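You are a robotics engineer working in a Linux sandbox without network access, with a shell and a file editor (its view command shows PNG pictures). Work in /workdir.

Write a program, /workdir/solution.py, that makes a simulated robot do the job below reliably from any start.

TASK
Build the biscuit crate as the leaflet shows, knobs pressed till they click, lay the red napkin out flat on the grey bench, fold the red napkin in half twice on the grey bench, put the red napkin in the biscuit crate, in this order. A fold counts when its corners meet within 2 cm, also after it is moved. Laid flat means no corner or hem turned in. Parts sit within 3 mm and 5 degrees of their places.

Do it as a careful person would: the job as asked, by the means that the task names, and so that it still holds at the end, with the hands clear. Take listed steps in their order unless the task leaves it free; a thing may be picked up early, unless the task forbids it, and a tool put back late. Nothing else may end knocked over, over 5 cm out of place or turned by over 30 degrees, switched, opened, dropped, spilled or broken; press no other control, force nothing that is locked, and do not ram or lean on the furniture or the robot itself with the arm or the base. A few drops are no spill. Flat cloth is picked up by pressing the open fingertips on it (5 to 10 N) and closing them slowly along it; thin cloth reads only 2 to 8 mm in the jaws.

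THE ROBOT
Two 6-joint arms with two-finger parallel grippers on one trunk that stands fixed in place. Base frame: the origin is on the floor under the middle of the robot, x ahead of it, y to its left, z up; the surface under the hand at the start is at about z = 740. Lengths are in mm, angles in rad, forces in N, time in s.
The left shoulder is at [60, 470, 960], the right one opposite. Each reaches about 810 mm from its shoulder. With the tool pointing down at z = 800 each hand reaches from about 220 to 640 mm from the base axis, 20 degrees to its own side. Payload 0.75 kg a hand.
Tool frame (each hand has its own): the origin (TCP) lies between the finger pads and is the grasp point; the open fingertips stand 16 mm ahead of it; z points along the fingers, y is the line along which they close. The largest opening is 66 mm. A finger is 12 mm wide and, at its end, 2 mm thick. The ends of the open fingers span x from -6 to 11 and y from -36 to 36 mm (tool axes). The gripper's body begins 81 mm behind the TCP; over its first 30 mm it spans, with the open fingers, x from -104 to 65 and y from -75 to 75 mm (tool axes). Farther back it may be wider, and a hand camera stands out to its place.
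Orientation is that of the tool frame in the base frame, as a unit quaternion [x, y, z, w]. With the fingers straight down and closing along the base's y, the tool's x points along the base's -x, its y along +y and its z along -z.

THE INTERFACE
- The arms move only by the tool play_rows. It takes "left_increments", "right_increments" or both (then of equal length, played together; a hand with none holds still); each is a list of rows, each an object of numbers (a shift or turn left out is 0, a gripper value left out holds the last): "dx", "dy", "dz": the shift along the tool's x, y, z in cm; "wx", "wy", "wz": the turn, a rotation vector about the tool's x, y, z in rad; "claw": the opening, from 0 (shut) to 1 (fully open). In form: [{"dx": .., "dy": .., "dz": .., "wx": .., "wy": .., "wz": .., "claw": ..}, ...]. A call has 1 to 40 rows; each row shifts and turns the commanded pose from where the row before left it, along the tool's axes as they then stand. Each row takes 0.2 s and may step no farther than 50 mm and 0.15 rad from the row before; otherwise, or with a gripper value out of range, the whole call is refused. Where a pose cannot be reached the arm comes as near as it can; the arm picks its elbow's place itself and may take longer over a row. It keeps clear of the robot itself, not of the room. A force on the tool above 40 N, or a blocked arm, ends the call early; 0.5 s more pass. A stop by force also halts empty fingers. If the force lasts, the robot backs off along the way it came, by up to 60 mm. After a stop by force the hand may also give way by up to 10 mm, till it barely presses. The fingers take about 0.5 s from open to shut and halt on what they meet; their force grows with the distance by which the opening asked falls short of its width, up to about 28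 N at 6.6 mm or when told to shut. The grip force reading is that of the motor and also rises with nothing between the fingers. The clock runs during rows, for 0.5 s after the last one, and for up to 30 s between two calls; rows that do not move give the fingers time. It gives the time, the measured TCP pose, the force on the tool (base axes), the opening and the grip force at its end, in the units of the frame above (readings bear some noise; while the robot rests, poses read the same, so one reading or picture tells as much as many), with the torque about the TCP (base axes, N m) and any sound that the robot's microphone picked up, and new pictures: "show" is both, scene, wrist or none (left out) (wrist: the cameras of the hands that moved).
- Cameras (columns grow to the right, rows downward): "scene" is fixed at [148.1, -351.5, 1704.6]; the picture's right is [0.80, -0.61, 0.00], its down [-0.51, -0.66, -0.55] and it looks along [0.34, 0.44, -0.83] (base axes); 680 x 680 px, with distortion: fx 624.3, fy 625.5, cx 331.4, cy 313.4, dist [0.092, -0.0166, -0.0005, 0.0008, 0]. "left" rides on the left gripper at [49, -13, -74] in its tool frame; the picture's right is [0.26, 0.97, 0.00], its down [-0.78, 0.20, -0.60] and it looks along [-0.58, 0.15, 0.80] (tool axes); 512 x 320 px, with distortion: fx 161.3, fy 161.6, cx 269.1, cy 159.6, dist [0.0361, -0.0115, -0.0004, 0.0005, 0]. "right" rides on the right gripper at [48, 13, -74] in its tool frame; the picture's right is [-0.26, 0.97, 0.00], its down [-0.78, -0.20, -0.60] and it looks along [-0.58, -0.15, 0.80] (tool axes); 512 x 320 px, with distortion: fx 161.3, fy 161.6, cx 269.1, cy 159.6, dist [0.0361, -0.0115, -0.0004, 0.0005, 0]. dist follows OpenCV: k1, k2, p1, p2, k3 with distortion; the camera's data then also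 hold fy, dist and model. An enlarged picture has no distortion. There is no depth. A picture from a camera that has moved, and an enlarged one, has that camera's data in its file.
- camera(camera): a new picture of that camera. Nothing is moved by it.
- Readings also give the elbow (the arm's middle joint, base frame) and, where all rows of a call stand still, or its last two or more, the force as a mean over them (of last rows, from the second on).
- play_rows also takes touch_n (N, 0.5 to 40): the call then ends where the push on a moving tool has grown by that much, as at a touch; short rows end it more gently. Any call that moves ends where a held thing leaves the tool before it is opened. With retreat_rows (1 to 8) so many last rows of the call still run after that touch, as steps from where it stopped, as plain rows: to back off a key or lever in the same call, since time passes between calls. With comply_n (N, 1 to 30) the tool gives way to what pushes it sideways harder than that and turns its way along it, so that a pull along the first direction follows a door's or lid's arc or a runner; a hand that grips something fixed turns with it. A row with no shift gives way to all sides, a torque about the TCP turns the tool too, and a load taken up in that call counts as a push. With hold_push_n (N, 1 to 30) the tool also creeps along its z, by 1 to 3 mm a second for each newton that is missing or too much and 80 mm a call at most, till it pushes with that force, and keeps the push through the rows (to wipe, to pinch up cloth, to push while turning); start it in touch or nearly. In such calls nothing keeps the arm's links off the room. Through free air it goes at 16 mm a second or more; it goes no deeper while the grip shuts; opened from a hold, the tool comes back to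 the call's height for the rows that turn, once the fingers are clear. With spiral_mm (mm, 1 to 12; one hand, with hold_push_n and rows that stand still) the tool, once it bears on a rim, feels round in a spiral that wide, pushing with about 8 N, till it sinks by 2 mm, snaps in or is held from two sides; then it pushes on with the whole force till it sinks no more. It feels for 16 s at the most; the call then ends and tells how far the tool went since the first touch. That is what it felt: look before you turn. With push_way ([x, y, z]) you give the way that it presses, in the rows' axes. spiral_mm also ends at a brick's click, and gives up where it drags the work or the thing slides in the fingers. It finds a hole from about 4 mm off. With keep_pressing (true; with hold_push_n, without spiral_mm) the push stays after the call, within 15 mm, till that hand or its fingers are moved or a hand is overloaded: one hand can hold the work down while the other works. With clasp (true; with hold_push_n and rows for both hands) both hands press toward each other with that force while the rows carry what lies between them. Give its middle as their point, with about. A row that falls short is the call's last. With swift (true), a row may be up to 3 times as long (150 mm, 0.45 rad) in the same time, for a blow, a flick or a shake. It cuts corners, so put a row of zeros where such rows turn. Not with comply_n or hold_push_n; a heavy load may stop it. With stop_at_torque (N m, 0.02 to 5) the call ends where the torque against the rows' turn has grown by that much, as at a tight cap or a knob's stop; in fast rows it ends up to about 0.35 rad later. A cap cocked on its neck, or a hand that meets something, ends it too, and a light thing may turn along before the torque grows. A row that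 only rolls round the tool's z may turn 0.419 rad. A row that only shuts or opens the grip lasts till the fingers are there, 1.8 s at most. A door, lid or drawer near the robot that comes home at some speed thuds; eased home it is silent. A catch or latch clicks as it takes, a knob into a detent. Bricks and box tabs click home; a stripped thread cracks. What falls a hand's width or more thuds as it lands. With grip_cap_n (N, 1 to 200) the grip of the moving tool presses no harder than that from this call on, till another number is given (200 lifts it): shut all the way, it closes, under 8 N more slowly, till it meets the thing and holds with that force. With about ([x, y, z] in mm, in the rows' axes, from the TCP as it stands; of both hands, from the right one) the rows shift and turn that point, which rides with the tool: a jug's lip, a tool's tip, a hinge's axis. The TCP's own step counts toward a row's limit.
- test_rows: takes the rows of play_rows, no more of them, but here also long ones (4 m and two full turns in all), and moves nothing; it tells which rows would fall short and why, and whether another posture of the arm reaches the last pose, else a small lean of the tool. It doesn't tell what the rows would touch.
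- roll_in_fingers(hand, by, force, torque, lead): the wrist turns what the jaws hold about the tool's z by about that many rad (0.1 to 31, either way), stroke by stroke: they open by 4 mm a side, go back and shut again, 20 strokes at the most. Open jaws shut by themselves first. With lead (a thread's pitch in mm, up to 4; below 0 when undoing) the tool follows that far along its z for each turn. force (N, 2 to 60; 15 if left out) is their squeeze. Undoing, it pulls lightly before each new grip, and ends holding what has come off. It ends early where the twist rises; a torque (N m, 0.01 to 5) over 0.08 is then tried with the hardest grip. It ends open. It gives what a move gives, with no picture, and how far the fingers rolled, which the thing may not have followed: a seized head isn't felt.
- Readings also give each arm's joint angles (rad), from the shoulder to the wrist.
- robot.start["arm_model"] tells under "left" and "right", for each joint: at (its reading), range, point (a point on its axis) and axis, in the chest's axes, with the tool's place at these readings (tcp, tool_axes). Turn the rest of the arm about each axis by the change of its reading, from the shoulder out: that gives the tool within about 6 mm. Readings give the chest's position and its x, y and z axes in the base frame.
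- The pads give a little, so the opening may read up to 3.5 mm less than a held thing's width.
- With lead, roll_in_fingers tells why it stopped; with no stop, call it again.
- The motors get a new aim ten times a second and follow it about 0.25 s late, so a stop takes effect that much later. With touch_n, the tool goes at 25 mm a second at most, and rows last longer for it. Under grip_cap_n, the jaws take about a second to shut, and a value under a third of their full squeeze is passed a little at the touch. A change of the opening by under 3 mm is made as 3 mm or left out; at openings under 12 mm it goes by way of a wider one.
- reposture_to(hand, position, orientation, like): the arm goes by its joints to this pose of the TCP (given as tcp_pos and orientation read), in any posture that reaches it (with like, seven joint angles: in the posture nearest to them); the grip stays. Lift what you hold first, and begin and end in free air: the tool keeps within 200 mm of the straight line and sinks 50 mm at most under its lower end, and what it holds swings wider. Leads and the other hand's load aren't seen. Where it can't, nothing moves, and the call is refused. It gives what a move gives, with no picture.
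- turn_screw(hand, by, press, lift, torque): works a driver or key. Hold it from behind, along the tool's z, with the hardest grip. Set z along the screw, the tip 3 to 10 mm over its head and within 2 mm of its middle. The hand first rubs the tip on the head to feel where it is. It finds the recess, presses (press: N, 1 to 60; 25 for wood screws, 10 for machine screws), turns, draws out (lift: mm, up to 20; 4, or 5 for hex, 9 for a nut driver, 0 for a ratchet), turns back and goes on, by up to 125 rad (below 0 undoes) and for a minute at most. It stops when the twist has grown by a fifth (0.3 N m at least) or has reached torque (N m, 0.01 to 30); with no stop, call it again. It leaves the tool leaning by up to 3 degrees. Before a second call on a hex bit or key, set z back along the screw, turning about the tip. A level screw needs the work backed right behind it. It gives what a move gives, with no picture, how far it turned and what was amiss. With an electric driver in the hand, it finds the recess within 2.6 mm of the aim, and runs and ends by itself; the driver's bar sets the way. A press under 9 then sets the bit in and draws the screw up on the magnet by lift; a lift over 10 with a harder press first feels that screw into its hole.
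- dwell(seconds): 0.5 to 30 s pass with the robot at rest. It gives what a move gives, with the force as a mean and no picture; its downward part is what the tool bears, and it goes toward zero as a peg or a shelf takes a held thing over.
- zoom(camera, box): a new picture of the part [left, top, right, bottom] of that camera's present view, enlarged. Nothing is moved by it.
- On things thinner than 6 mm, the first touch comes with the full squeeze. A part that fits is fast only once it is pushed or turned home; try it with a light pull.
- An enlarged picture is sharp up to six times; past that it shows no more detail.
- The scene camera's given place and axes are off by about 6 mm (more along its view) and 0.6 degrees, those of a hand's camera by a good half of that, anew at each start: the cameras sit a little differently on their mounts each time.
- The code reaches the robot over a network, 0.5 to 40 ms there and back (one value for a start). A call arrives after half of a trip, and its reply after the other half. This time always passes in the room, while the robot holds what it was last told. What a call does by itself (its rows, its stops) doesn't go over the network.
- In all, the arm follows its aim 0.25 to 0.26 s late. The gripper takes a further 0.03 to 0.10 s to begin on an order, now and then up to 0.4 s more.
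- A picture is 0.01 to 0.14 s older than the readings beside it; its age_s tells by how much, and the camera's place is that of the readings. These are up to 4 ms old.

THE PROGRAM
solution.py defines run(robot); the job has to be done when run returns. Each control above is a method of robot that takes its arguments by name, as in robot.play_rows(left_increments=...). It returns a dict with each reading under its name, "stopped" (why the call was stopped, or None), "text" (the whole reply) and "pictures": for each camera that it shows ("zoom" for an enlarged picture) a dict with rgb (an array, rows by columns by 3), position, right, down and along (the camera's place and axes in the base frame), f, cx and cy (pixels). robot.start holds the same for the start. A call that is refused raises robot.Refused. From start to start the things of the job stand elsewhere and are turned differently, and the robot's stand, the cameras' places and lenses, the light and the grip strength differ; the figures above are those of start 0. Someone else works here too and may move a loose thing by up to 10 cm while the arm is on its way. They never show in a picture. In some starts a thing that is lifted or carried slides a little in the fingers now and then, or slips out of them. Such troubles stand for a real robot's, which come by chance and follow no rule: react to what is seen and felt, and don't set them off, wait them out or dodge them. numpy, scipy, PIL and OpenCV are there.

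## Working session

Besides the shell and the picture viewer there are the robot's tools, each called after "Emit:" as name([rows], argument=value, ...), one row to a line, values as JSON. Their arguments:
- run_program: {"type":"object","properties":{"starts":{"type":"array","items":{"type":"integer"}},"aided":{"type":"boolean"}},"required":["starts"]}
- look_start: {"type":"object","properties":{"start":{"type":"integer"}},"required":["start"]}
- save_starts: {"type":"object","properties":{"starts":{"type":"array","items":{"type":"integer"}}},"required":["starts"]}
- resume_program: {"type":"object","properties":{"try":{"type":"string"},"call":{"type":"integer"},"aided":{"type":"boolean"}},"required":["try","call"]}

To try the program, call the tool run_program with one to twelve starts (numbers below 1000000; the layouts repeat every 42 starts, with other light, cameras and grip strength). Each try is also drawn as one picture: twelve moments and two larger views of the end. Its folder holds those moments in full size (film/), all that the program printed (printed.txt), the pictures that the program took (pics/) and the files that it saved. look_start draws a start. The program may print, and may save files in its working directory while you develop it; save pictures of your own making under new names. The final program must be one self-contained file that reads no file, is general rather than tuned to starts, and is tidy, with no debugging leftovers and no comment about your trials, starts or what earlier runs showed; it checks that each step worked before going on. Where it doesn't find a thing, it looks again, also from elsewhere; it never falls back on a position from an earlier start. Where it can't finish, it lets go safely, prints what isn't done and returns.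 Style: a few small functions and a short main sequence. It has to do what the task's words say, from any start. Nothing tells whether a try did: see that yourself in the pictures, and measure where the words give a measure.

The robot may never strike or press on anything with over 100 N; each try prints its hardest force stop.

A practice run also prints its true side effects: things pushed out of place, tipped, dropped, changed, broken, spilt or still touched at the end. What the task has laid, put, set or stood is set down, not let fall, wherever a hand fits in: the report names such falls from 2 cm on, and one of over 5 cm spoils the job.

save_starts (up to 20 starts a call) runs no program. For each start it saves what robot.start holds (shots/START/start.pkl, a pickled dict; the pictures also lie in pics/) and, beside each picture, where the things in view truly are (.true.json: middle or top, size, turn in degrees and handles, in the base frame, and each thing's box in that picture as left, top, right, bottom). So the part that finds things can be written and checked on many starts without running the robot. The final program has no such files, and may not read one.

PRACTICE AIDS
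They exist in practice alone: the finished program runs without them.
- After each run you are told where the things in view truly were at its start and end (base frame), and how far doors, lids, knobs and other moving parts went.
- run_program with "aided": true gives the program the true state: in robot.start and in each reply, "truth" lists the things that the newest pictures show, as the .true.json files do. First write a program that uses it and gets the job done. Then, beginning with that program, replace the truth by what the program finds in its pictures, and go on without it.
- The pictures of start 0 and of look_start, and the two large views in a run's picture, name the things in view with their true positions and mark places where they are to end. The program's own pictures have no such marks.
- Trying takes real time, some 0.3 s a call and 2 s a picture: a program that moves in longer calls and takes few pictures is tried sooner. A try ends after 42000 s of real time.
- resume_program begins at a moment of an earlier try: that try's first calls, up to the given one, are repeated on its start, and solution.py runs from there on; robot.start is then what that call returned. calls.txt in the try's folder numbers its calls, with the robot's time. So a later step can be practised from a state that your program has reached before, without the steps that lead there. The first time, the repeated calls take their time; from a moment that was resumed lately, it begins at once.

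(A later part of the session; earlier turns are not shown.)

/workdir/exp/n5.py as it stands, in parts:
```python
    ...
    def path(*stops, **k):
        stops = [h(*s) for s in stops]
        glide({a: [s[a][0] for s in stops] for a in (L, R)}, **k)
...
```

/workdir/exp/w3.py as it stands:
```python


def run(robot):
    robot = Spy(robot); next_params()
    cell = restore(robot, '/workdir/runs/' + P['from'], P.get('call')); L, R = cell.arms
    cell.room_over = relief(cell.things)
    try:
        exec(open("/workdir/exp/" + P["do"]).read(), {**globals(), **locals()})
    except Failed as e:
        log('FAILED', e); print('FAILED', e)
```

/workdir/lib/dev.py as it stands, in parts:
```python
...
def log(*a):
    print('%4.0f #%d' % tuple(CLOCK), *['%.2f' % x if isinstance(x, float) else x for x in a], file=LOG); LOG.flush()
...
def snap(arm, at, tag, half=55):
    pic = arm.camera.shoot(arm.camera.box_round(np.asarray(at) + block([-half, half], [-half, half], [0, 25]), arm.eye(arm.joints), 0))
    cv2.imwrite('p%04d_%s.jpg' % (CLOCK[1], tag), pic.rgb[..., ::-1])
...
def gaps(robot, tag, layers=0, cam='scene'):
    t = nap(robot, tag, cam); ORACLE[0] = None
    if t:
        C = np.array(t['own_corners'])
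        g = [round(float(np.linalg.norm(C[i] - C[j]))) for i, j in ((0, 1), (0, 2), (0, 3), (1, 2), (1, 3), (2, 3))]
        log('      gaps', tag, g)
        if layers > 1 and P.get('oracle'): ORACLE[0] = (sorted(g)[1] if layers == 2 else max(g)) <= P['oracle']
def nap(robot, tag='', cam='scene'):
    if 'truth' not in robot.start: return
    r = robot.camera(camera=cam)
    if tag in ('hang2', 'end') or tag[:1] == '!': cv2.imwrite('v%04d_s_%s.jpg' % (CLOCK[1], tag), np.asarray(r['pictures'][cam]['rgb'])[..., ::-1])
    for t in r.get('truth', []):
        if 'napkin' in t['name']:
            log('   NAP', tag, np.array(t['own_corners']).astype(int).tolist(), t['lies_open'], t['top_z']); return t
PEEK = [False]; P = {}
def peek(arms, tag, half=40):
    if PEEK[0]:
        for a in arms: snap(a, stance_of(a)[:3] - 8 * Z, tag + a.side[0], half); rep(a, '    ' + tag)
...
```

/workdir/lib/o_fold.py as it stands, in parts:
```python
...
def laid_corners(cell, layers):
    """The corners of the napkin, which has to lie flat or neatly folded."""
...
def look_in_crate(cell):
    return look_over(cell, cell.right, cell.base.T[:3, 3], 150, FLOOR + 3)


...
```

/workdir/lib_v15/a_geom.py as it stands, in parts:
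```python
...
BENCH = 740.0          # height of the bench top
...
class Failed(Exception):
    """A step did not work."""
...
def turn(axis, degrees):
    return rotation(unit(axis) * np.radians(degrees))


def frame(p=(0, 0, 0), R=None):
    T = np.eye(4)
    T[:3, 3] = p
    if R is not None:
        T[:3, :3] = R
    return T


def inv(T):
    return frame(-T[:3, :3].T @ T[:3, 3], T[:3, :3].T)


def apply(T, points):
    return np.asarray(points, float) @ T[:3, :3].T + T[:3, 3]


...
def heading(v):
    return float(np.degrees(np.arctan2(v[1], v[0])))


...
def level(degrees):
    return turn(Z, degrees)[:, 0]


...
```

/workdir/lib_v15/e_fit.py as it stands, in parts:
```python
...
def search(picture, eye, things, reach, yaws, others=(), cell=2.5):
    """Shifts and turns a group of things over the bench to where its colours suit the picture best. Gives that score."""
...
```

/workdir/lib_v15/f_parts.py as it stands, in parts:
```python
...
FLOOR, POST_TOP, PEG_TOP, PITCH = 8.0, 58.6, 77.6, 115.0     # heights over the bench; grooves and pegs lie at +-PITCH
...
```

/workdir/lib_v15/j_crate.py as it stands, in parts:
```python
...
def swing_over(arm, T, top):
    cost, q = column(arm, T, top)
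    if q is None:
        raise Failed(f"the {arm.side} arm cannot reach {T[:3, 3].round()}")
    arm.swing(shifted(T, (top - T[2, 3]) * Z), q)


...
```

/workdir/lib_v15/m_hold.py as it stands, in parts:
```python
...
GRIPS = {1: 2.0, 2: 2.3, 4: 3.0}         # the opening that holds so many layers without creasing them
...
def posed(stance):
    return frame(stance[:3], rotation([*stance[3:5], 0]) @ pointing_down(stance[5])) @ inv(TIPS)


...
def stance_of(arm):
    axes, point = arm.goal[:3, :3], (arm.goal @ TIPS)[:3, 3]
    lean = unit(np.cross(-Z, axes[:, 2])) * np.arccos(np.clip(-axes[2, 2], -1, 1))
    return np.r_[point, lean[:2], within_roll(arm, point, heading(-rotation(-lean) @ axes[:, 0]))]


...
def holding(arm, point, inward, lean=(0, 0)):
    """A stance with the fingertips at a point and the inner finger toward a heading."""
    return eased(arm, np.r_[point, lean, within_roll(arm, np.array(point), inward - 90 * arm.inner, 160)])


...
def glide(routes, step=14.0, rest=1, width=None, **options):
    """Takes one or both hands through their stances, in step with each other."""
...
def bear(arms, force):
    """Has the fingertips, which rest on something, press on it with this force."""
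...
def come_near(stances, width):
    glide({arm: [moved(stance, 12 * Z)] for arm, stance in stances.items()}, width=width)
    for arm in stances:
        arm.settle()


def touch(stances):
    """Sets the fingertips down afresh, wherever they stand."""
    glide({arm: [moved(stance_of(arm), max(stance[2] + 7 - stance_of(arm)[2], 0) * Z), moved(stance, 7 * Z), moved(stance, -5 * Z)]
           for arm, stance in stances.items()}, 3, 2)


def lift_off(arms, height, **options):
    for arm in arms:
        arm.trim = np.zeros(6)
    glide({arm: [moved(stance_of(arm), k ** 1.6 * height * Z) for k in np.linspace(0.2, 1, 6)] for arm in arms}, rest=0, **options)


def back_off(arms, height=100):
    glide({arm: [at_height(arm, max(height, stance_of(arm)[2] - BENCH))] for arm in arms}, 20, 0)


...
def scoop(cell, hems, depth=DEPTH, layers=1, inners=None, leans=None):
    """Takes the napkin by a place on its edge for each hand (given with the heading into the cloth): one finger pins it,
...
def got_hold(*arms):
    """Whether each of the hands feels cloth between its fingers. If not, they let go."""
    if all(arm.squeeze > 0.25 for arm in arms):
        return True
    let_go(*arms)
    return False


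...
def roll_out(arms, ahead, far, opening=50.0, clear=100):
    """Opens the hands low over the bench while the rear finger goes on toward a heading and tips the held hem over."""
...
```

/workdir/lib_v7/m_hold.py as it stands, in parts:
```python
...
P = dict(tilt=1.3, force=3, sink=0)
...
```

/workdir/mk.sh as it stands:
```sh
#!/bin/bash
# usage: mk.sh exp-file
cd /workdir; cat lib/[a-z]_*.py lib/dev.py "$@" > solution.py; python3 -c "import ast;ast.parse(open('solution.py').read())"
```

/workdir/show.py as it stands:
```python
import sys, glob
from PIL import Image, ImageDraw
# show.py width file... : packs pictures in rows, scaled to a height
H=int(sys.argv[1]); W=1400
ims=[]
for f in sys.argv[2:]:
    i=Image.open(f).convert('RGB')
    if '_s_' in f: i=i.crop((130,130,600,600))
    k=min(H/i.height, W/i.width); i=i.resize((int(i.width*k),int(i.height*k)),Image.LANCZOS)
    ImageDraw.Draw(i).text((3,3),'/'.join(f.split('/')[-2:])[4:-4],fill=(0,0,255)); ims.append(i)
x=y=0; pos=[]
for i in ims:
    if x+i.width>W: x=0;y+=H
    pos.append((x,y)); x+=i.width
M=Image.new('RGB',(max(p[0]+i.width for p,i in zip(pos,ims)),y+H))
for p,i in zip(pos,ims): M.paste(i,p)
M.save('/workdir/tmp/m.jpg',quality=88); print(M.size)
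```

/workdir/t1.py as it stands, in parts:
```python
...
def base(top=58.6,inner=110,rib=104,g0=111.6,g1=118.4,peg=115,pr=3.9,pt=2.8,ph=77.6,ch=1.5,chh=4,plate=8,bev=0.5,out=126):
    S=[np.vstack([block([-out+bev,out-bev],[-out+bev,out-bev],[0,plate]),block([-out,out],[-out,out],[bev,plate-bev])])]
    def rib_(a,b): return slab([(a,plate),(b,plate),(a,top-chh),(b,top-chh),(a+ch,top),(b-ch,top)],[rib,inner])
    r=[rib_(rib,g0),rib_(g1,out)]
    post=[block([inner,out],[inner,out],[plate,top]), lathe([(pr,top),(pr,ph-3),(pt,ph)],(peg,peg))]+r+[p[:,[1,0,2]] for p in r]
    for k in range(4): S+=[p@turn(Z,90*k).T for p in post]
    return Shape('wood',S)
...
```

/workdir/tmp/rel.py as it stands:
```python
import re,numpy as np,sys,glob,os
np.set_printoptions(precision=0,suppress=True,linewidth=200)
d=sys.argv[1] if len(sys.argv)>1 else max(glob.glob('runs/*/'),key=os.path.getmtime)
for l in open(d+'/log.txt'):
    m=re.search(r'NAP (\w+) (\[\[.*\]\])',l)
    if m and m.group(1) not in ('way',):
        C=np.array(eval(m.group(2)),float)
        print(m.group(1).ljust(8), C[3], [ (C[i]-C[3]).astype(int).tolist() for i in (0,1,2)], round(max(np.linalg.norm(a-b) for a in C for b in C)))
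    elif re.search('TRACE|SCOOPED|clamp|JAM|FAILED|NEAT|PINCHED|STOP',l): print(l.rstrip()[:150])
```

Emit:
resume_program(try="124_start13", call=824, aided=true)

```text
start 13: the program ran to its end; ended at 1173 s after 56 calls; force stops 0; side effects: none; picture: runs/130_start13/film.png
truly, at the start (base frame, mm): crate base middle [464.0, 87.0, 779.0], turned -101.0 degrees; green fir side middle [499.0, 437.0, 773.0], turned 0.0 degrees; red star side middle [499.0, 402.0, 773.0], turned 0.0 degrees; cream arched side middle [499.0, 367.0, 784.0], turned 0.0 degrees; green fir side middle [500.0, 332.0, 773.0], turned 0.0 degrees; handle rail middle [499.0, 518.0, 781.0], turned 0.0 degrees; handle rail middle [499.0, 475.0, 781.0], turned 0.0 degrees; red corner knob middle [296.0, 506.0, 751.0], turned -63.0 degrees; red corner knob middle [282.0, 429.0, 751.0], turned -5.0 degrees; red corner knob middle [377.0, 285.0, 751.0], turned -68.0 degrees; red corner knob middle [286.0, 331.0, 751.0], turned 159.0 degrees; red napkin middle [483.0, -229.0, 757.0], its own corners [[441.0, -255.0, 740.0], [388.0, -229.0, 757.0], [434.0, -199.0, 771.0], [572.0, -304.0, 741.0]], 25% lying open; grey bench top [645.0, 30.0, 740.0], turned 90.0 degrees; biscuit crate top [464.0, 87.0, 749.0], turned -101.0 degrees; crate parts board middle [474.0, 422.0, 750.0], turned -90.0 degrees
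truly, at the end (base frame, mm): crate base middle [359.0, -405.0, 779.0], turned -93.0 degrees; green fir side middle [353.0, -520.0, 775.0], turned 177.0 degrees; red star side middle [245.0, -399.0, 775.0], turned -93.0 degrees; cream arched side middle [474.0, -411.0, 786.0], turned 87.0 degrees; green fir side middle [365.0, -291.0, 775.0], turned -3.0 degrees; handle rail middle [353.0, -520.0, 822.0], turned 177.0 degrees; handle rail middle [366.0, -291.0, 822.0], turned -3.0 degrees; red corner knob middle [480.0, -297.0, 823.0], turned 62.0 degrees; red corner knob middle [468.0, -526.0, 823.0], turned -50.0 degrees; red corner knob middle [250.0, -284.0, 823.0], turned 121.0 degrees; red napkin middle [341.0, -403.0, 755.0], its own corners [[403.0, -308.0, 751.0], [409.0, -308.0, 751.0], [408.0, -312.0, 754.0], [427.0, -348.0, 751.0]], 27% lying open; grey bench top [645.0, 30.0, 740.0], turned 90.0 degrees; biscuit crate top [359.0, -405.0, 749.0], turned -93.0 degrees
```

```bash
cd /workdir; python3 tmp/rel.py; d=$(ls -dt runs/*/ | head -1); python3 show.py 220 $(ls $d/[pv]0*.jpg | sort -t/ -k4.2)
```

```text
laid4    [ 528. -170.  741.] [[1, -2, 1], [6, 1, 0], [0, 7, 6]] 10
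1103 #829 NEAT 4 [-0.3  2.7  6.   7.1] squares 16 regular 16 [3.1 3.5 3.7 4.1 4.8 7.7]
1130 #842    STOP play_rows stopped in row 12 (right hand): the held thing left the tool; the commanded pose is now the measured one
1131 #843    STOP play_rows stopped in row 1 (right hand): the held thing left the tool; the commanded pose is now the measured one
1134 #846   clamp [(3.0, 12.6)]
1135 #847   SCOOPED 40 [3.0] [2.6] [30.0]
scooped  [ 529. -166.  741.] [[1, -3, 0], [7, 2, 0], [1, 4, 5]] 9
hang     [ 494. -126.  817.] [[43, -7, 43], [48, -18, 46], [51, -29, 62]] 85
1152 #855 TRACE [189.  -2. 202.] [[173, 50, 55], [187, 88, 95], [203, 93, 99], [216, 93, 115]]
1155 #858 TRACE [110.  -0. 189.] [[115, 50, 42], [105, 86, 80], [124, 92, 84], [135, 92, 99]]
1158 #861 TRACE [ 51.   1. 151.] [[125, 49, 42], [111, 87, 60], [113, 88, 59], [121, 89, 76]]
1160 #864 TRACE [  9.   0. 105.] [[65, 52, 3], [38, 90, 3], [40, 90, 4], [53, 89, 18]]
1162 #867 TRACE [-19.  -1.  66.] [[65, 52, 3], [37, 89, 3], [42, 90, 4], [45, 89, 6]]
1164 #870 TRACE [-47.  -0.  37.] [[65, 52, 3], [36, 89, 3], [41, 90, 4], [45, 89, 5]]
1166 #873 TRACE [-68.   1.  17.] [[60, 50, 3], [33, 88, 3], [38, 89, 4], [39, 86, 6]]
in       [ 427. -348.  751.] [[-24, 40, 0], [-18, 40, 0], [-19, 36, 3]] 47
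(1144, 880)
```

View /workdir/tmp/m.jpg

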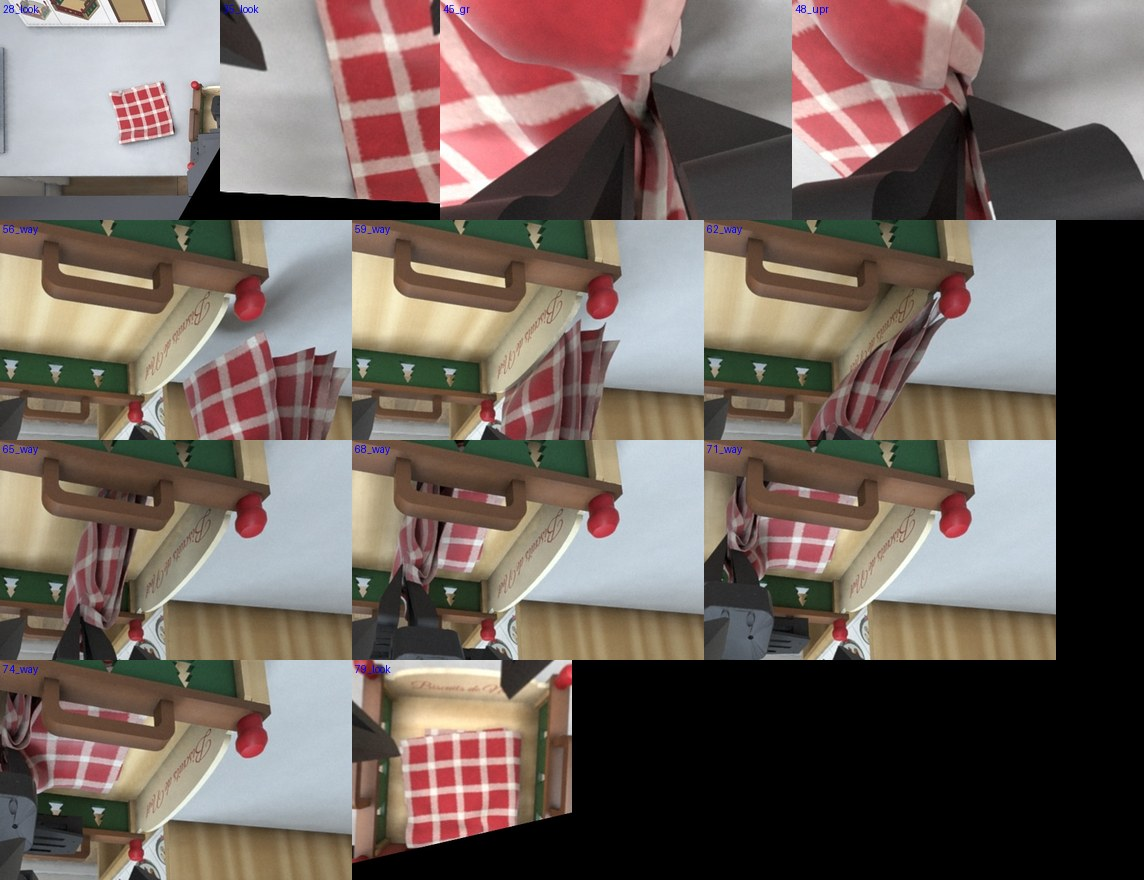

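```bash
cd /workdir; cat > exp/d_k.py <<'E'
PEEK[0] = True
arm = R
GRIPS[4] = P.get('grip', 3.0)
F = lambda: cell.base.T @ frame(FLOOR * Z, turn(Z, 135))
route = lambda *stops: {arm: [holding(arm, apply(F(), [along, 0, up]), heading(F()[:, 0])) for along, up in stops]}
corners = laid_corners(cell, 4)
inward = heading(corners[3] - corners[1])
if not (scoop(cell, {arm: (corners[1], inward)}, P['depth'], 4, {arm: 1}, {arm: [0]}) and got_hold(arm)): raise Failed('no hold')
gaps(robot, 'scooped')
now = stance_of(arm)[:3]
glide({arm: [holding(arm, now + along * level(inward) + up * Z, inward) for along, up in ((25, 60), (110, 180), (120, 290))]}, 14)
gaps(robot, 'hang')
k = P['depth'] - 50
glide(route((60, 325), (85, 220 - k)), 14, 3)
glide(route((85, 190 - k), (50, 140), (5, 88), (-36 + k, 46), (-56 + k, P.get('high', 22))), 8, 2)
gaps(robot, 'laid', cam='right')
peek([arm], 'laid', 70)
roll_out([arm], heading(F()[:, 0]) + 180, *P.get('roll', (8, 44)), 180)
look = look_in_crate(cell)
gaps(robot, 'in', 4, 'right')
snap(arm, apply(F(), [-85, 0, 0]), 'c', 45)
E
cat > tmp/rel.py <<'E'
import re,numpy as np,sys,glob,os
np.set_printoptions(precision=0,suppress=True,linewidth=200)
for d in sys.argv[1:] or [max(glob.glob('runs/*/'),key=os.path.getmtime)]:
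  print(d)
  for l in open(d+'/log.txt'):
    m=re.search(r'NAP (\w+) (\[\[.*\]\])',l)
    if m and m.group(1) not in ('way',):
        C=np.array(eval(m.group(2)),float)
        A=np.array([[1,-1,0],[1,1,0],[0,0,2**.5]])/2**.5
        print(m.group(1).ljust(8), C[3], [ (A@(C[i]-C[3])).round().astype(int).tolist() for i in (0,1,2)], round(max(np.linalg.norm(a-b) for a in C for b in C)))
    elif re.search('TRACE|SCOOPED|clamp|JAM|FAILED|NEAT|PINCHED|STOP|straddle',l): print(l.rstrip()[:110])
E
echo '[{"from":"124_start13/slid824.pkl","call":824,"do":"d_k.py","oracle":70,"pin":10,"depth":50},{"from":"124_start13/slid824.pkl","call":824,"do":"d_k.py","oracle":70,"pin":10,"depth":34,"high":18,"roll":[16,30]}]' > tmp/params.json; ./mk.sh exp/w3.py
```

```text
(no output)
```

Emit:
resume_program(try="124_start13", call=824, aided=true)

```text
start 13: the program ran to its end; ended at 1156 s after 35 calls; force stops 0; side effects: none; picture: runs/131_start13/film.png
truly, at the start (base frame, mm): crate base middle [464.0, 87.0, 779.0], turned -101.0 degrees; green fir side middle [499.0, 437.0, 773.0], turned 0.0 degrees; red star side middle [499.0, 402.0, 773.0], turned 0.0 degrees; cream arched side middle [499.0, 367.0, 784.0], turned 0.0 degrees; green fir side middle [500.0, 332.0, 773.0], turned 0.0 degrees; handle rail middle [499.0, 518.0, 781.0], turned 0.0 degrees; handle rail middle [499.0, 475.0, 781.0], turned 0.0 degrees; red corner knob middle [296.0, 506.0, 751.0], turned -63.0 degrees; red corner knob middle [282.0, 429.0, 751.0], turned -5.0 degrees; red corner knob middle [377.0, 285.0, 751.0], turned -68.0 degrees; red corner knob middle [286.0, 331.0, 751.0], turned 159.0 degrees; red napkin middle [483.0, -229.0, 757.0], its own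 corners [[441.0, -255.0, 740.0], [388.0, -229.0, 757.0], [434.0, -199.0, 771.0], [572.0, -304.0, 741.0]], 25% lying open; grey bench top [645.0, 30.0, 740.0], turned 90.0 degrees; biscuit crate top [464.0, 87.0, 749.0], turned -101.0 degrees; crate parts board middle [474.0, 422.0, 750.0], turned -90.0 degrees
truly, at the end (base frame, mm): crate base middle [370.0, -406.0, 779.0], turned -93.0 degrees; green fir side middle [364.0, -521.0, 775.0], turned 177.0 degrees; red star side middle [255.0, -401.0, 775.0], turned -93.0 degrees; cream arched side middle [485.0, -410.0, 786.0], turned 87.0 degrees; green fir side middle [375.0, -291.0, 775.0], turned -3.0 degrees; handle rail middle [364.0, -521.0, 821.0], turned 177.0 degrees; handle rail middle [375.0, -291.0, 822.0], turned -3.0 degrees; red corner knob middle [490.0, -296.0, 823.0], turned 63.0 degrees; red corner knob middle [479.0, -526.0, 823.0], turned -50.0 degrees; red corner knob middle [260.0, -286.0, 823.0], turned 121.0 degrees; red napkin middle [351.0, -411.0, 757.0], its own corners [[430.0, -471.0, 755.0], [434.0, -467.0, 751.0], [428.0, -466.0, 769.0], [427.0, -470.0, 754.0]], 24% lying open; grey bench top [645.0, 30.0, 740.0], turned 90.0 degrees; biscuit crate top [370.0, -406.0, 749.0], turned -93.0 degrees; crate parts board middle [474.0, 422.0, 750.0], turned -90.0 degrees
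```

Emit:
resume_program(try="124_start13", call=824, aided=true)

```text
start 13: the program ran to its end; ended at 1155 s after 35 calls; force stops 0; side effects: none; picture: runs/132_start13/film.png
truly, at the start (base frame, mm): crate base middle [464.0, 87.0, 779.0], turned -101.0 degrees; green fir side middle [499.0, 437.0, 773.0], turned 0.0 degrees; red star side middle [499.0, 402.0, 773.0], turned 0.0 degrees; cream arched side middle [499.0, 367.0, 784.0], turned 0.0 degrees; green fir side middle [500.0, 332.0, 773.0], turned 0.0 degrees; handle rail middle [499.0, 518.0, 781.0], turned 0.0 degrees; handle rail middle [499.0, 475.0, 781.0], turned 0.0 degrees; red corner knob middle [296.0, 506.0, 751.0], turned -63.0 degrees; red corner knob middle [282.0, 429.0, 751.0], turned -5.0 degrees; red corner knob middle [377.0, 285.0, 751.0], turned -68.0 degrees; red corner knob middle [286.0, 331.0, 751.0], turned 159.0 degrees; red napkin middle [483.0, -229.0, 757.0], its own corners [[441.0, -255.0, 740.0], [388.0, -229.0, 757.0], [434.0, -199.0, 771.0], [572.0, -304.0, 741.0]], 25% lying open; grey bench top [645.0, 30.0, 740.0], turned 90.0 degrees; biscuit crate top [464.0, 87.0, 749.0], turned -101.0 degrees; crate parts board middle [474.0, 422.0, 750.0], turned -90.0 degrees
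truly, at the end (base frame, mm): crate base middle [370.0, -406.0, 779.0], turned -93.0 degrees; green fir side middle [364.0, -521.0, 775.0], turned 177.0 degrees; red star side middle [255.0, -401.0, 775.0], turned -93.0 degrees; cream arched side middle [485.0, -410.0, 786.0], turned 87.0 degrees; green fir side middle [375.0, -291.0, 775.0], turned -3.0 degrees; handle rail middle [364.0, -521.0, 821.0], turned 177.0 degrees; handle rail middle [375.0, -291.0, 821.0], turned -3.0 degrees; red corner knob middle [490.0, -296.0, 823.0], turned 63.0 degrees; red corner knob middle [479.0, -526.0, 823.0], turned -50.0 degrees; red corner knob middle [260.0, -286.0, 823.0], turned 121.0 degrees; red napkin middle [355.0, -289.0, 788.0], its own corners [[405.0, -177.0, 742.0], [338.0, -286.0, 769.0], [412.0, -450.0, 757.0], [356.0, -278.0, 777.0]], 27% lying open; grey bench top [645.0, 30.0, 740.0], turned 90.0 degrees; biscuit crate top [370.0, -406.0, 749.0], turned -93.0 degrees; crate parts board middle [474.0, 422.0, 750.0], turned -90.0 degrees
```

```bash
cd /workdir; python3 tmp/rel.py runs/13[12]_start13; python3 show.py 260 $(for d in runs/13[12]_start13; do ls $d/[pv]0*.jpg | sort -t/ -k3.2 | tail -5; done)
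```

```text
runs/131_start13
laid4    [ 528. -170.  741.] [[2, -1, 1], [4, 5, 0], [-5, 5, 6]] 10
1104 #829 NEAT 4 [-0.3  2.7  6.1  7.1] squares 16 regular 16 [3.1 3.5 3.7 4.1 4.8 7.7]
1121 #838   straddle [0.7 0.8 0.5 2. ]
1125 #839    STOP play_rows stopped in row 15 (right hand): the held thing left the tool; the commanded pose i
1126 #842   clamp [(3.3, 26.4)]
1128 #843    STOP play_rows stopped in row 4 (right hand): the held thing left the tool; the commanded pose is
1129 #844   SCOOPED 50 [3.3] [3.0] [26.0]
scooped  [ 487. -147.  768.] [[1, 4, 12], [0, 6, 3], [0, 8, 22]] 24
hang     [ 390.  -83. 1057.] [[-1, -1, 12], [-1, 4, 5], [-4, 1, 23]] 23
laid     [ 401. -449.  774.] [[0, 4, 12], [0, 6, 3], [-2, 9, 21]] 23
in       [ 427. -470.  754.] [[3, 1, 1], [3, 7, -3], [-2, 4, 15]] 19
runs/132_start13
laid4    [ 528. -170.  741.] [[2, -1, 1], [4, 5, 0], [-5, 5, 6]] 10
1104 #829 NEAT 4 [-0.3  2.7  6.1  7.1] squares 16 regular 16 [3.1 3.5 3.7 4.1 4.8 7.7]
1121 #838   straddle [0.7 1.1 0.4 2.3]
1124 #841   clamp [(8.6, 16.5)]
1124 #841   JAM right 8.60
1128 #844   SCOOPED 34 [8.9] [8.2] [14.6]
scooped  [ 521. -163.  741.] [[2, -1, 5], [-18, 2, 26], [-16, 4, 37]] 41
hang     [ 380. -169.  753.] [[38, 33, -11], [11, 15, 27], [-37, 79, 316]] 339
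laid     [ 359. -276.  786.] [[-37, 103, -44], [-6, -20, -18], [171, -82, -9]] 281
in       [ 356. -278.  777.] [[-37, 106, -35], [-7, -18, -8], [161, -82, -20]] 274
(1248, 1040)
```

View /workdir/tmp/m.jpg

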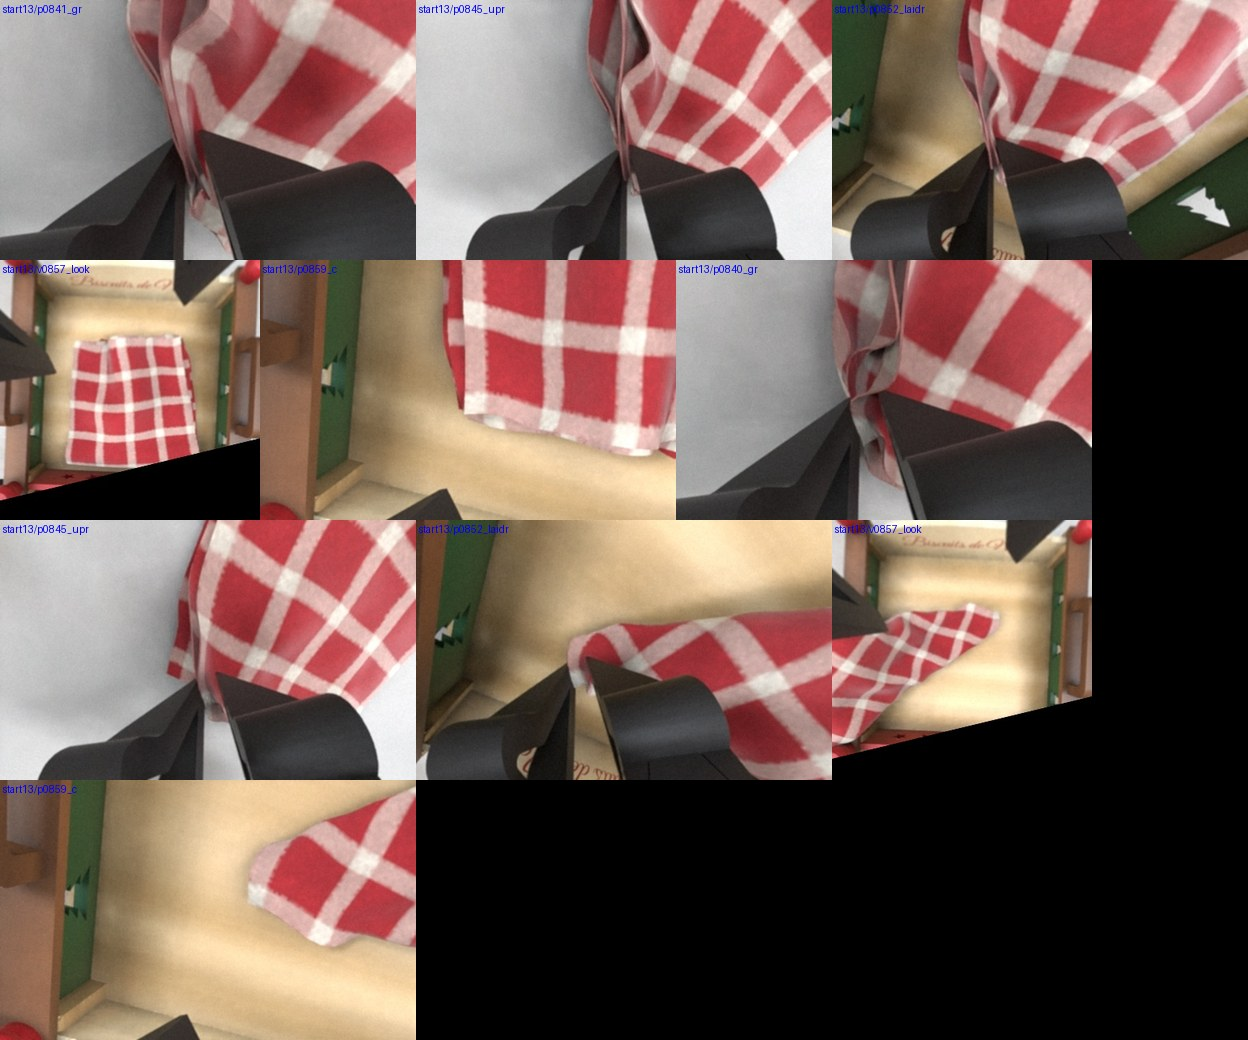

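```bash
cd /workdir; cat tmp/params.json; ls -dt runs/*/ | head -3; tail -5 runs/131_start13/log.txt; tail -4 runs/131_start13/calls.txt; ls runs/131_start13/*.pkl; grep -n "fit\b\|def " lib/c_eye.py
```

```text
[]runs/132_start13/
runs/131_start13/
runs/130_start13/
1150 #851    NAP laid [[404, -446, 786], [405, -445, 777], [406, -441, 795], [401, -449, 774]] 0.23 795.00
1150 #851       gaps laid [9, 10, 13, 18, 6, 23]
1150 #852     laid r p [ 415.5 -434.9  785.9] err [ 1.  -0.9 -0.1] [-0.4  0.2 -0.2] F [-8.4 -0.3  4.4] w 3.00
1156 #858    NAP in [[430, -471, 755], [434, -467, 751], [428, -466, 769], [427, -470, 754]] 0.24 779.00
1156 #858       gaps in [7, 15, 3, 19, 8, 16]
856 1156.3 s play_rows
857 1156.3 s zoom
858 1156.4 s camera
859 1156.5 s zoom
runs/131_start13/v0828_look.pkl
runs/131_start13/v0832_look.pkl
runs/131_start13/v0857_look.pkl
5:def ramp(values, low, high):
12:    def __init__(self, data, white=(1.0, 1.0, 1.0)):
24:    def likeness(self, colour):
39:    def project(self, points, eye):
43:    def rays(self, pixels, eye):
47:    def on_level(self, pixels, eye, height):
52:    def bench_colour(self):
65:    def __init__(self, robot, name):
71:    def shoot(self, box=None):
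75:    def box_round(self, points, eye, margin=0.15):
```

```bash
cd /workdir; cat >> exp/d_k.py <<'E'
if P.get('pat'):
    C = np.array(nap(robot, 'x', 'right')['own_corners'], float)
    tip = apply(inv(F()), C[2]); log('tip', tip)
    at = lambda along, up: holding(arm, apply(F(), [tip[0] + along, tip[1], up]), heading(F()[:, 0]))
    swing_over(arm, posed(at(40, 3)), BENCH + 180)
    glide({arm: [at(40, 40)]}, 14, 0, 0)
    come_near({arm: at(40, 3)}, 0)
    glide({arm: [at(40, 8), at(4, 7)]}, 4, 1)
    gaps(robot, 'wiped', cam='right')
    touch({arm: at(4, 3)})
    bear([arm], 8)
    gaps(robot, 'pressed', cam='right')
    lift_off([arm], 40)
    gaps(robot, 'patted', cam='right')
    come_near({arm: at(20, 3)}, 0)
    touch({arm: at(20, 3)})
    bear([arm], 12)
    lift_off([arm], 40)
    gaps(robot, 'patted', cam='right')
    back_off([arm], 180)
    look = look_in_crate(cell)
E
echo '[{"from":"124_start13/slid824.pkl","call":824,"do":"d_k.py","oracle":70,"pin":10,"depth":56,"pat":1}]' > tmp/params.json; ./mk.sh exp/w3.py
```

```text
(no output)
```

Emit:
resume_program(try="124_start13", call=824, aided=true)

```text
start 13: the program ran to its end; ended at 1185 s after 57 calls; force stops 0; side effects: none; picture: runs/133_start13/film.png
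truly, at the start (base frame, mm): crate base middle [464.0, 87.0, 779.0], turned -101.0 degrees; green fir side middle [499.0, 437.0, 773.0], turned 0.0 degrees; red star side middle [499.0, 402.0, 773.0], turned 0.0 degrees; cream arched side middle [499.0, 367.0, 784.0], turned 0.0 degrees; green fir side middle [500.0, 332.0, 773.0], turned 0.0 degrees; handle rail middle [499.0, 518.0, 781.0], turned 0.0 degrees; handle rail middle [499.0, 475.0, 781.0], turned 0.0 degrees; red corner knob middle [296.0, 506.0, 751.0], turned -63.0 degrees; red corner knob middle [282.0, 429.0, 751.0], turned -5.0 degrees; red corner knob middle [377.0, 285.0, 751.0], turned -68.0 degrees; red corner knob middle [286.0, 331.0, 751.0], turned 159.0 degrees; red napkin middle [483.0, -229.0, 757.0], its own corners [[441.0, -255.0, 740.0], [388.0, -229.0, 757.0], [434.0, -199.0, 771.0], [572.0, -304.0, 741.0]], 25% lying open; grey bench top [645.0, 30.0, 740.0], turned 90.0 degrees; biscuit crate top [464.0, 87.0, 749.0], turned -101.0 degrees; crate parts board middle [474.0, 422.0, 750.0], turned -90.0 degrees
truly, at the end (base frame, mm): crate base middle [370.0, -406.0, 779.0], turned -93.0 degrees; green fir side middle [364.0, -521.0, 775.0], turned 177.0 degrees; red star side middle [255.0, -401.0, 775.0], turned -93.0 degrees; cream arched side middle [485.0, -410.0, 786.0], turned 87.0 degrees; green fir side middle [375.0, -291.0, 775.0], turned -3.0 degrees; handle rail middle [364.0, -521.0, 821.0], turned 177.0 degrees; handle rail middle [375.0, -291.0, 822.0], turned -3.0 degrees; red corner knob middle [490.0, -296.0, 823.0], turned 63.0 degrees; red corner knob middle [479.0, -526.0, 823.0], turned -50.0 degrees; red corner knob middle [260.0, -286.0, 823.0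], turned 121.0 degrees; red napkin middle [344.0, -418.0, 757.0], its own corners [[436.0, -467.0, 751.0], [444.0, -460.0, 751.0], [445.0, -464.0, 755.0], [428.0, -464.0, 751.0]], 25% lying open; grey bench top [645.0, 30.0, 740.0], turned 90.0 degrees; biscuit crate top [370.0, -406.0, 749.0], turned -93.0 degrees; crate parts board middle [474.0, 422.0, 750.0], turned -90.0 degrees
```

```bash
cd /workdir; python3 tmp/rel.py; d=$(ls -dt runs/*/ | head -1); python3 show.py 260 $(ls $d/[pv]0*.jpg | sort -t/ -k4.2 | tail -6)
```

```text
runs/133_start13/
laid4    [ 528. -170.  741.] [[2, -1, 1], [4, 5, 0], [-5, 5, 6]] 10
1103 #829 NEAT 4 [-0.3  2.7  6.2  7.2] squares 16 regular 16 [3.1 3.5 3.6 4.1 4.8 7.7]
1121 #838   straddle [0.8 0.9 0.2 1.7]
1125 #839    STOP play_rows stopped in row 15 (right hand): the held thing left the tool; the commanded pose i
1127 #842   clamp [(3.3, 18.8)]
1128 #843    STOP play_rows stopped in row 4 (right hand): the held thing left the tool; the commanded pose is
1130 #844   SCOOPED 56 [3.3] [3.0] [29.9]
scooped  [ 483. -144.  767.] [[0, 4, 0], [0, 6, 7], [-4, 30, 28]] 41
hang     [ 385.  -80. 1059.] [[-1, 4, 1], [-1, 4, 8], [-10, 21, 34]] 41
laid     [ 397. -444.  774.] [[1, 4, 0], [1, 5, 7], [2, 30, 27]] 41
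in       [ 424. -464.  751.] [[8, 4, 0], [4, 7, 0], [11, 15, 14]] 23
x        [ 424. -464.  751.] [[8, 4, 0], [4, 7, 0], [11, 15, 14]] 23
wiped    [ 425. -465.  751.] [[7, 4, 0], [8, 14, 0], [12, 13, 2]] 18
pressed  [ 426. -464.  750.] [[8, 4, 0], [10, 14, 0], [13, 13, 0]] 18
patted   [ 426. -464.  751.] [[8, 4, 0], [9, 15, 0], [13, 13, 4]] 18
patted   [ 428. -464.  751.] [[8, 4, 0], [8, 14, 0], [12, 12, 4]] 17
(1248, 520)
```

View /workdir/tmp/m.jpg

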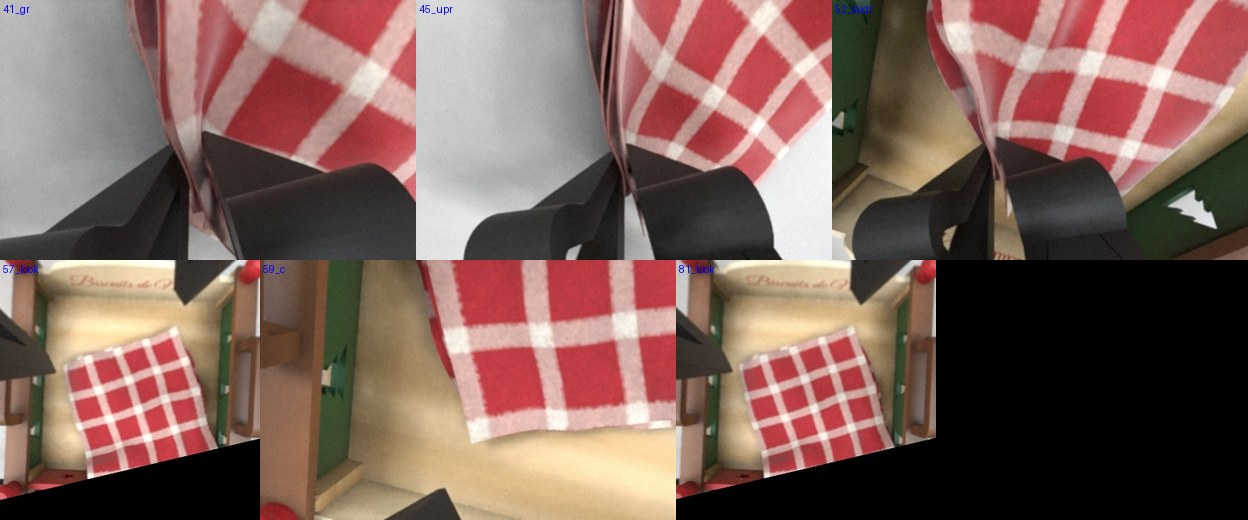

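```bash
cd /workdir; diff <(sed -n '1,/^def take_folded/p' lib_v14/o_fold.py) <(sed -n '1,/^def take_folded/p' lib/o_fold.py); cat exp/d_s.py; cat t33.py; cat exp/full.py; ls runs/101_start13/*.pkl | grep -v look; grep -n "CHECKPOINT" runs/101_start13/log.txt
```

```text
5c5
< STRIP_AT = frame(MIDDLE + 15 * Y, turn(Z, -90))     # x points from the crease to the hems
---
> STRIP_AT = frame(MIDDLE - 15 * Y, turn(Z, 90))     # x points from the crease to the hems
30,32c30,32
< def pinch_middle(cell, corners, layers):
<     """Pinches up a ridge across the middle of the napkin, with a hand at each end of it."""
<     ends, opening = np.array([corners[2:].mean(0), corners[:2].mean(0)]), P.get('opening', 44)
---
> def pinch_middle(cell, corners):
>     """Pinches up a ridge across the middle of the flat napkin, with a hand at each end of it. False if the hands get no hold."""
>     ends, stances = np.array([corners[2:].mean(0), corners[:2].mean(0)]), {}
34,35d33
<     ends = ends + P.get('dx', 0) * X #D
<     inward, stances = heading(across) - 90, {}
37,38c35,36
<         inner, leans = side_of(arm) * (3 - 2 * layers), -side_of(arm) * np.arange(0.2 * layers - 0.1, 0.65, 0.1)
<         _, stances[arm], arm.inner = footing(cell, arm, end - P.get('inset', 20) * side_of(arm) * across, inward, opening, [inner], leans)
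---
>         side = side_of(arm)
>         _, stances[arm], arm.inner = footing(cell, arm, end - 20 * side * across, heading(across) - 90, 44, [side], -side * np.arange(0.1, 0.65, 0.1))
42c40
<     nip(stances, opening, 2 * layers)
---
>     nip(stances, 44, 2)
44d41
<     peek(stances, 'up')
48c45
< def lay_double(cell, layers):
---
> def lay_double(cell):
52c49
<     lean = lambda arm, k: tipped(side_of(arm) * Y, 0.2 * layers - 0.1) + tipped(-X, k * P.get('lean', 0.5 if layers == 1 else 0.12))
---
>     lean = lambda arm, k: tipped(side_of(arm) * Y, 0.1) + tipped(-X, 0.5 * k)
58,59d54
<     gaps(cell.robot, 'down')
<     peek(cell.arms, 'down')
65c60,76
< def fold_over(cell, corners):
---
> def fold_once(cell):
>     for _ in range(4):
>         if pinch_middle(cell, laid_corners(cell, 1)):
>             return lay_double(cell)
>     raise Failed("the napkin is not folded")
> 
> 
> def turn_strip(cell, corners):
>     """Turns the once folded napkin on the bench till one of its ends is toward the robot and its crease is on the right."""
>     sides = corners - np.roll(corners, 1, axis=0)
>     start = frame(corners.mean(0), turn(Z, wrap(heading(max(sides, key=np.linalg.norm)) + 45, 180) + 45))
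>     poses = [nudged(start, k * gap(start, STRIP_AT)) @ np.diag([1, 1 + 0.02 * k, 1, 1]) for k in np.linspace(0, 1, 10)]
>     slide({arm: [eased(arm, np.r_[apply(T, spot)[:2], BENCH + 3, tipped(side_of(arm) * Y, 0.28), yaw + heading(T[:, 0])]) for T in poses]
>            for arm, spot, yaw in ((cell.left, (-30, 120, 0), -45), (cell.right, (0, -110, 0), -90))})
> 
> 
> def turn_over(cell, corners):
86,95c97
< def turn_strip(cell, corners):
<     """Turns the once folded napkin on the bench till one of its ends is toward the robot and its hems are on the right."""
<     sides = corners - np.roll(corners, 1, axis=0)
<     start = frame(corners.mean(0), turn(Z, wrap(heading(max(sides, key=np.linalg.norm)) + 135, 180) - 45))
<     poses = [nudged(start, k * gap(start, STRIP_AT)) @ np.diag([1, 1 + 0.02 * k, 1, 1]) for k in np.linspace(0, 1, 10)]
<     slide({arm: [eased(arm, np.r_[apply(T, spot)[:2], BENCH + 3, tipped(side_of(arm) * Y, 0.28), yaw + heading(T[:, 0])]) for T in poses]
<            for arm, spot, yaw in ((cell.left, (0, 110, 0), 90), (cell.right, (-30, -120, 0), 45))})
< 
< 
< def fold(cell, layers):
---
> def fold_again(cell):
97,98c99,100
<         corners = laid_corners(cell, layers)
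<         if layers == 2 and not (in_place(corners) and np.linalg.norm(corners[3] - corners[0]) < 0.7 * SIDE):
---
>         corners = laid_corners(cell, 2)
>         if not (in_place(corners) and np.linalg.norm(corners[3] - corners[0]) < 0.7 * SIDE):
100,105c102,104
<         elif layers == 2 and not P.get('ridge'):
<             if fold_over(cell, corners):
<                 return
<         elif pinch_middle(cell, corners, layers):
<             return lay_double(cell, layers)
<     raise Failed("the napkin is not folded")
---
>         elif turn_over(cell, corners):
>             return
>     raise Failed("the napkin is not folded twice")
PEEK[0] = True
arm = R
if P.get('slide'):
    corners = laid_corners(cell, 4)
    by = [490, -115, BENCH + 1] - corners[1]
    lead = max(corners, key=lambda corner: corner @ by)
    first = holding(arm, lead + 42 * unit(corners.mean(0) - lead) + 3 * Z, heading(lead - arm.shoulder) + 90 * arm.inner)
    slide({arm: [first, eased(arm, moved(first, by))]})
for test in P['tests']:
    P.update(test)
    corners = laid_corners(cell, 4)
    C, M = corners[1], corners[3]
    along, inw = unit(corners[0] - C), unit(corners[2] - C)
    if P['edge'] == 'far': along, inw = inw, along
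    inward = heading(inw); spot = C + P['inset'] * along
    if not scoop(cell, {arm: (spot, inward)}, P['depth'], 4): raise Failed('no scoop')
    gaps(cell.robot, 'scooped')
    pin = spot + P['depth'] * inw; u = unit(corners.mean(0) - pin); Lh = (M - pin) @ u
    now = stance_of(arm)[:3]
    glide({arm: [holding(arm, now + a * u + up * Z, inward) for a, up in ((25, 60), (100, 170), (110, 240))]}, 12, 3)
    gaps(cell.robot, 'hang'); peek([arm], 'hang', 100)
    end = pin + [410, -30, BENCH + 1] - corners.mean(0) - Z
    route = lambda *stops: {arm: [holding(arm, end + a * Lh * u + (13 + up * (Lh - 5)) * Z, inward) for a, up in stops]}
    glide(route((0.9, 1.3), (0.9, 1.15)), 10, 3)
    glide(route((0.9, 1.0), (0.68, 0.72), (0.42, 0.43), (0.18, 0.18), (0.05, 0)), 8, 2)
    gaps(cell.robot, 'laid'); peek([arm], 'laid', 90)
    roll_out([arm], inward + 180, 22, 28, 120)
    gaps(cell.robot, 'out')
    look_over(cell, R, [410, -30], 150, 3)
exec(open('t31.py').read().split("for far in (0,1)")[0])
def f1(c,d):
    assert pinch_middle(c,sq(*d),1); lay_double(c,1)
for d in ((0,0,0),(39,39,13),(-39,-39,13)):
    tryit(('fold1',d), lambda c: f1(c,d))
def f2(c,d):
    return fold_over(c,sq(*d,sy=SIDE/2))
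for d in ((0,15,0),(0,-15,0),(-10,0,0),(20,30,10),(20,-30,-10),(-5,30,-10),(-5,-30,10),(20,30,-10),(20,-30,10)):
    tryit(('fold2',d), lambda c: f2(c,d))


PATIENCE = 1900.0; P['oracle'] = 24; PEEK[0] = False
_build, _peek = build_crate, peek
def build_crate(cell):
    P['way'] = 'AB'[int(sum(cell.robot.start['left_tcp_pos']) * 10) % 2]
    try: _build(cell)
    except (Failed, cell.robot.Refused) as e:
        log('BUILD FAILED', e); print('BUILD FAILED', e); free_hands(cell)
_fold = fold
def fold(cell, layers):
    PEEK[0] = True
    try: _fold(cell, layers)
    finally: PEEK[0] = False
_put = put_in
def put_in(cell):
    PEEK[0] = True; P['way'] = 'A' if P['way'] == 'B' else 'B'; log('WAY', P['way'])
    try: _put(cell)
    finally: PEEK[0] = False
    log('STOWED'); print('stowed', CLOCK)
    if CLOCK[0] < PATIENCE - 400: raise Failed('once more')
runs/101_start13/built560.pkl
runs/101_start13/flat699.pkl
runs/101_start13/once725.pkl
runs/101_start13/room580.pkl
runs/101_start13/twice771.pkl
runs/101_start13/walls350.pkl
127: 353 #350 CHECKPOINT walls
208: 633 #560 CHECKPOINT built
230: 665 #580 CHECKPOINT room
289: 903 #699 CHECKPOINT flat
309: 944 #725 CHECKPOINT once
336:1023 #771 CHECKPOINT twice
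```

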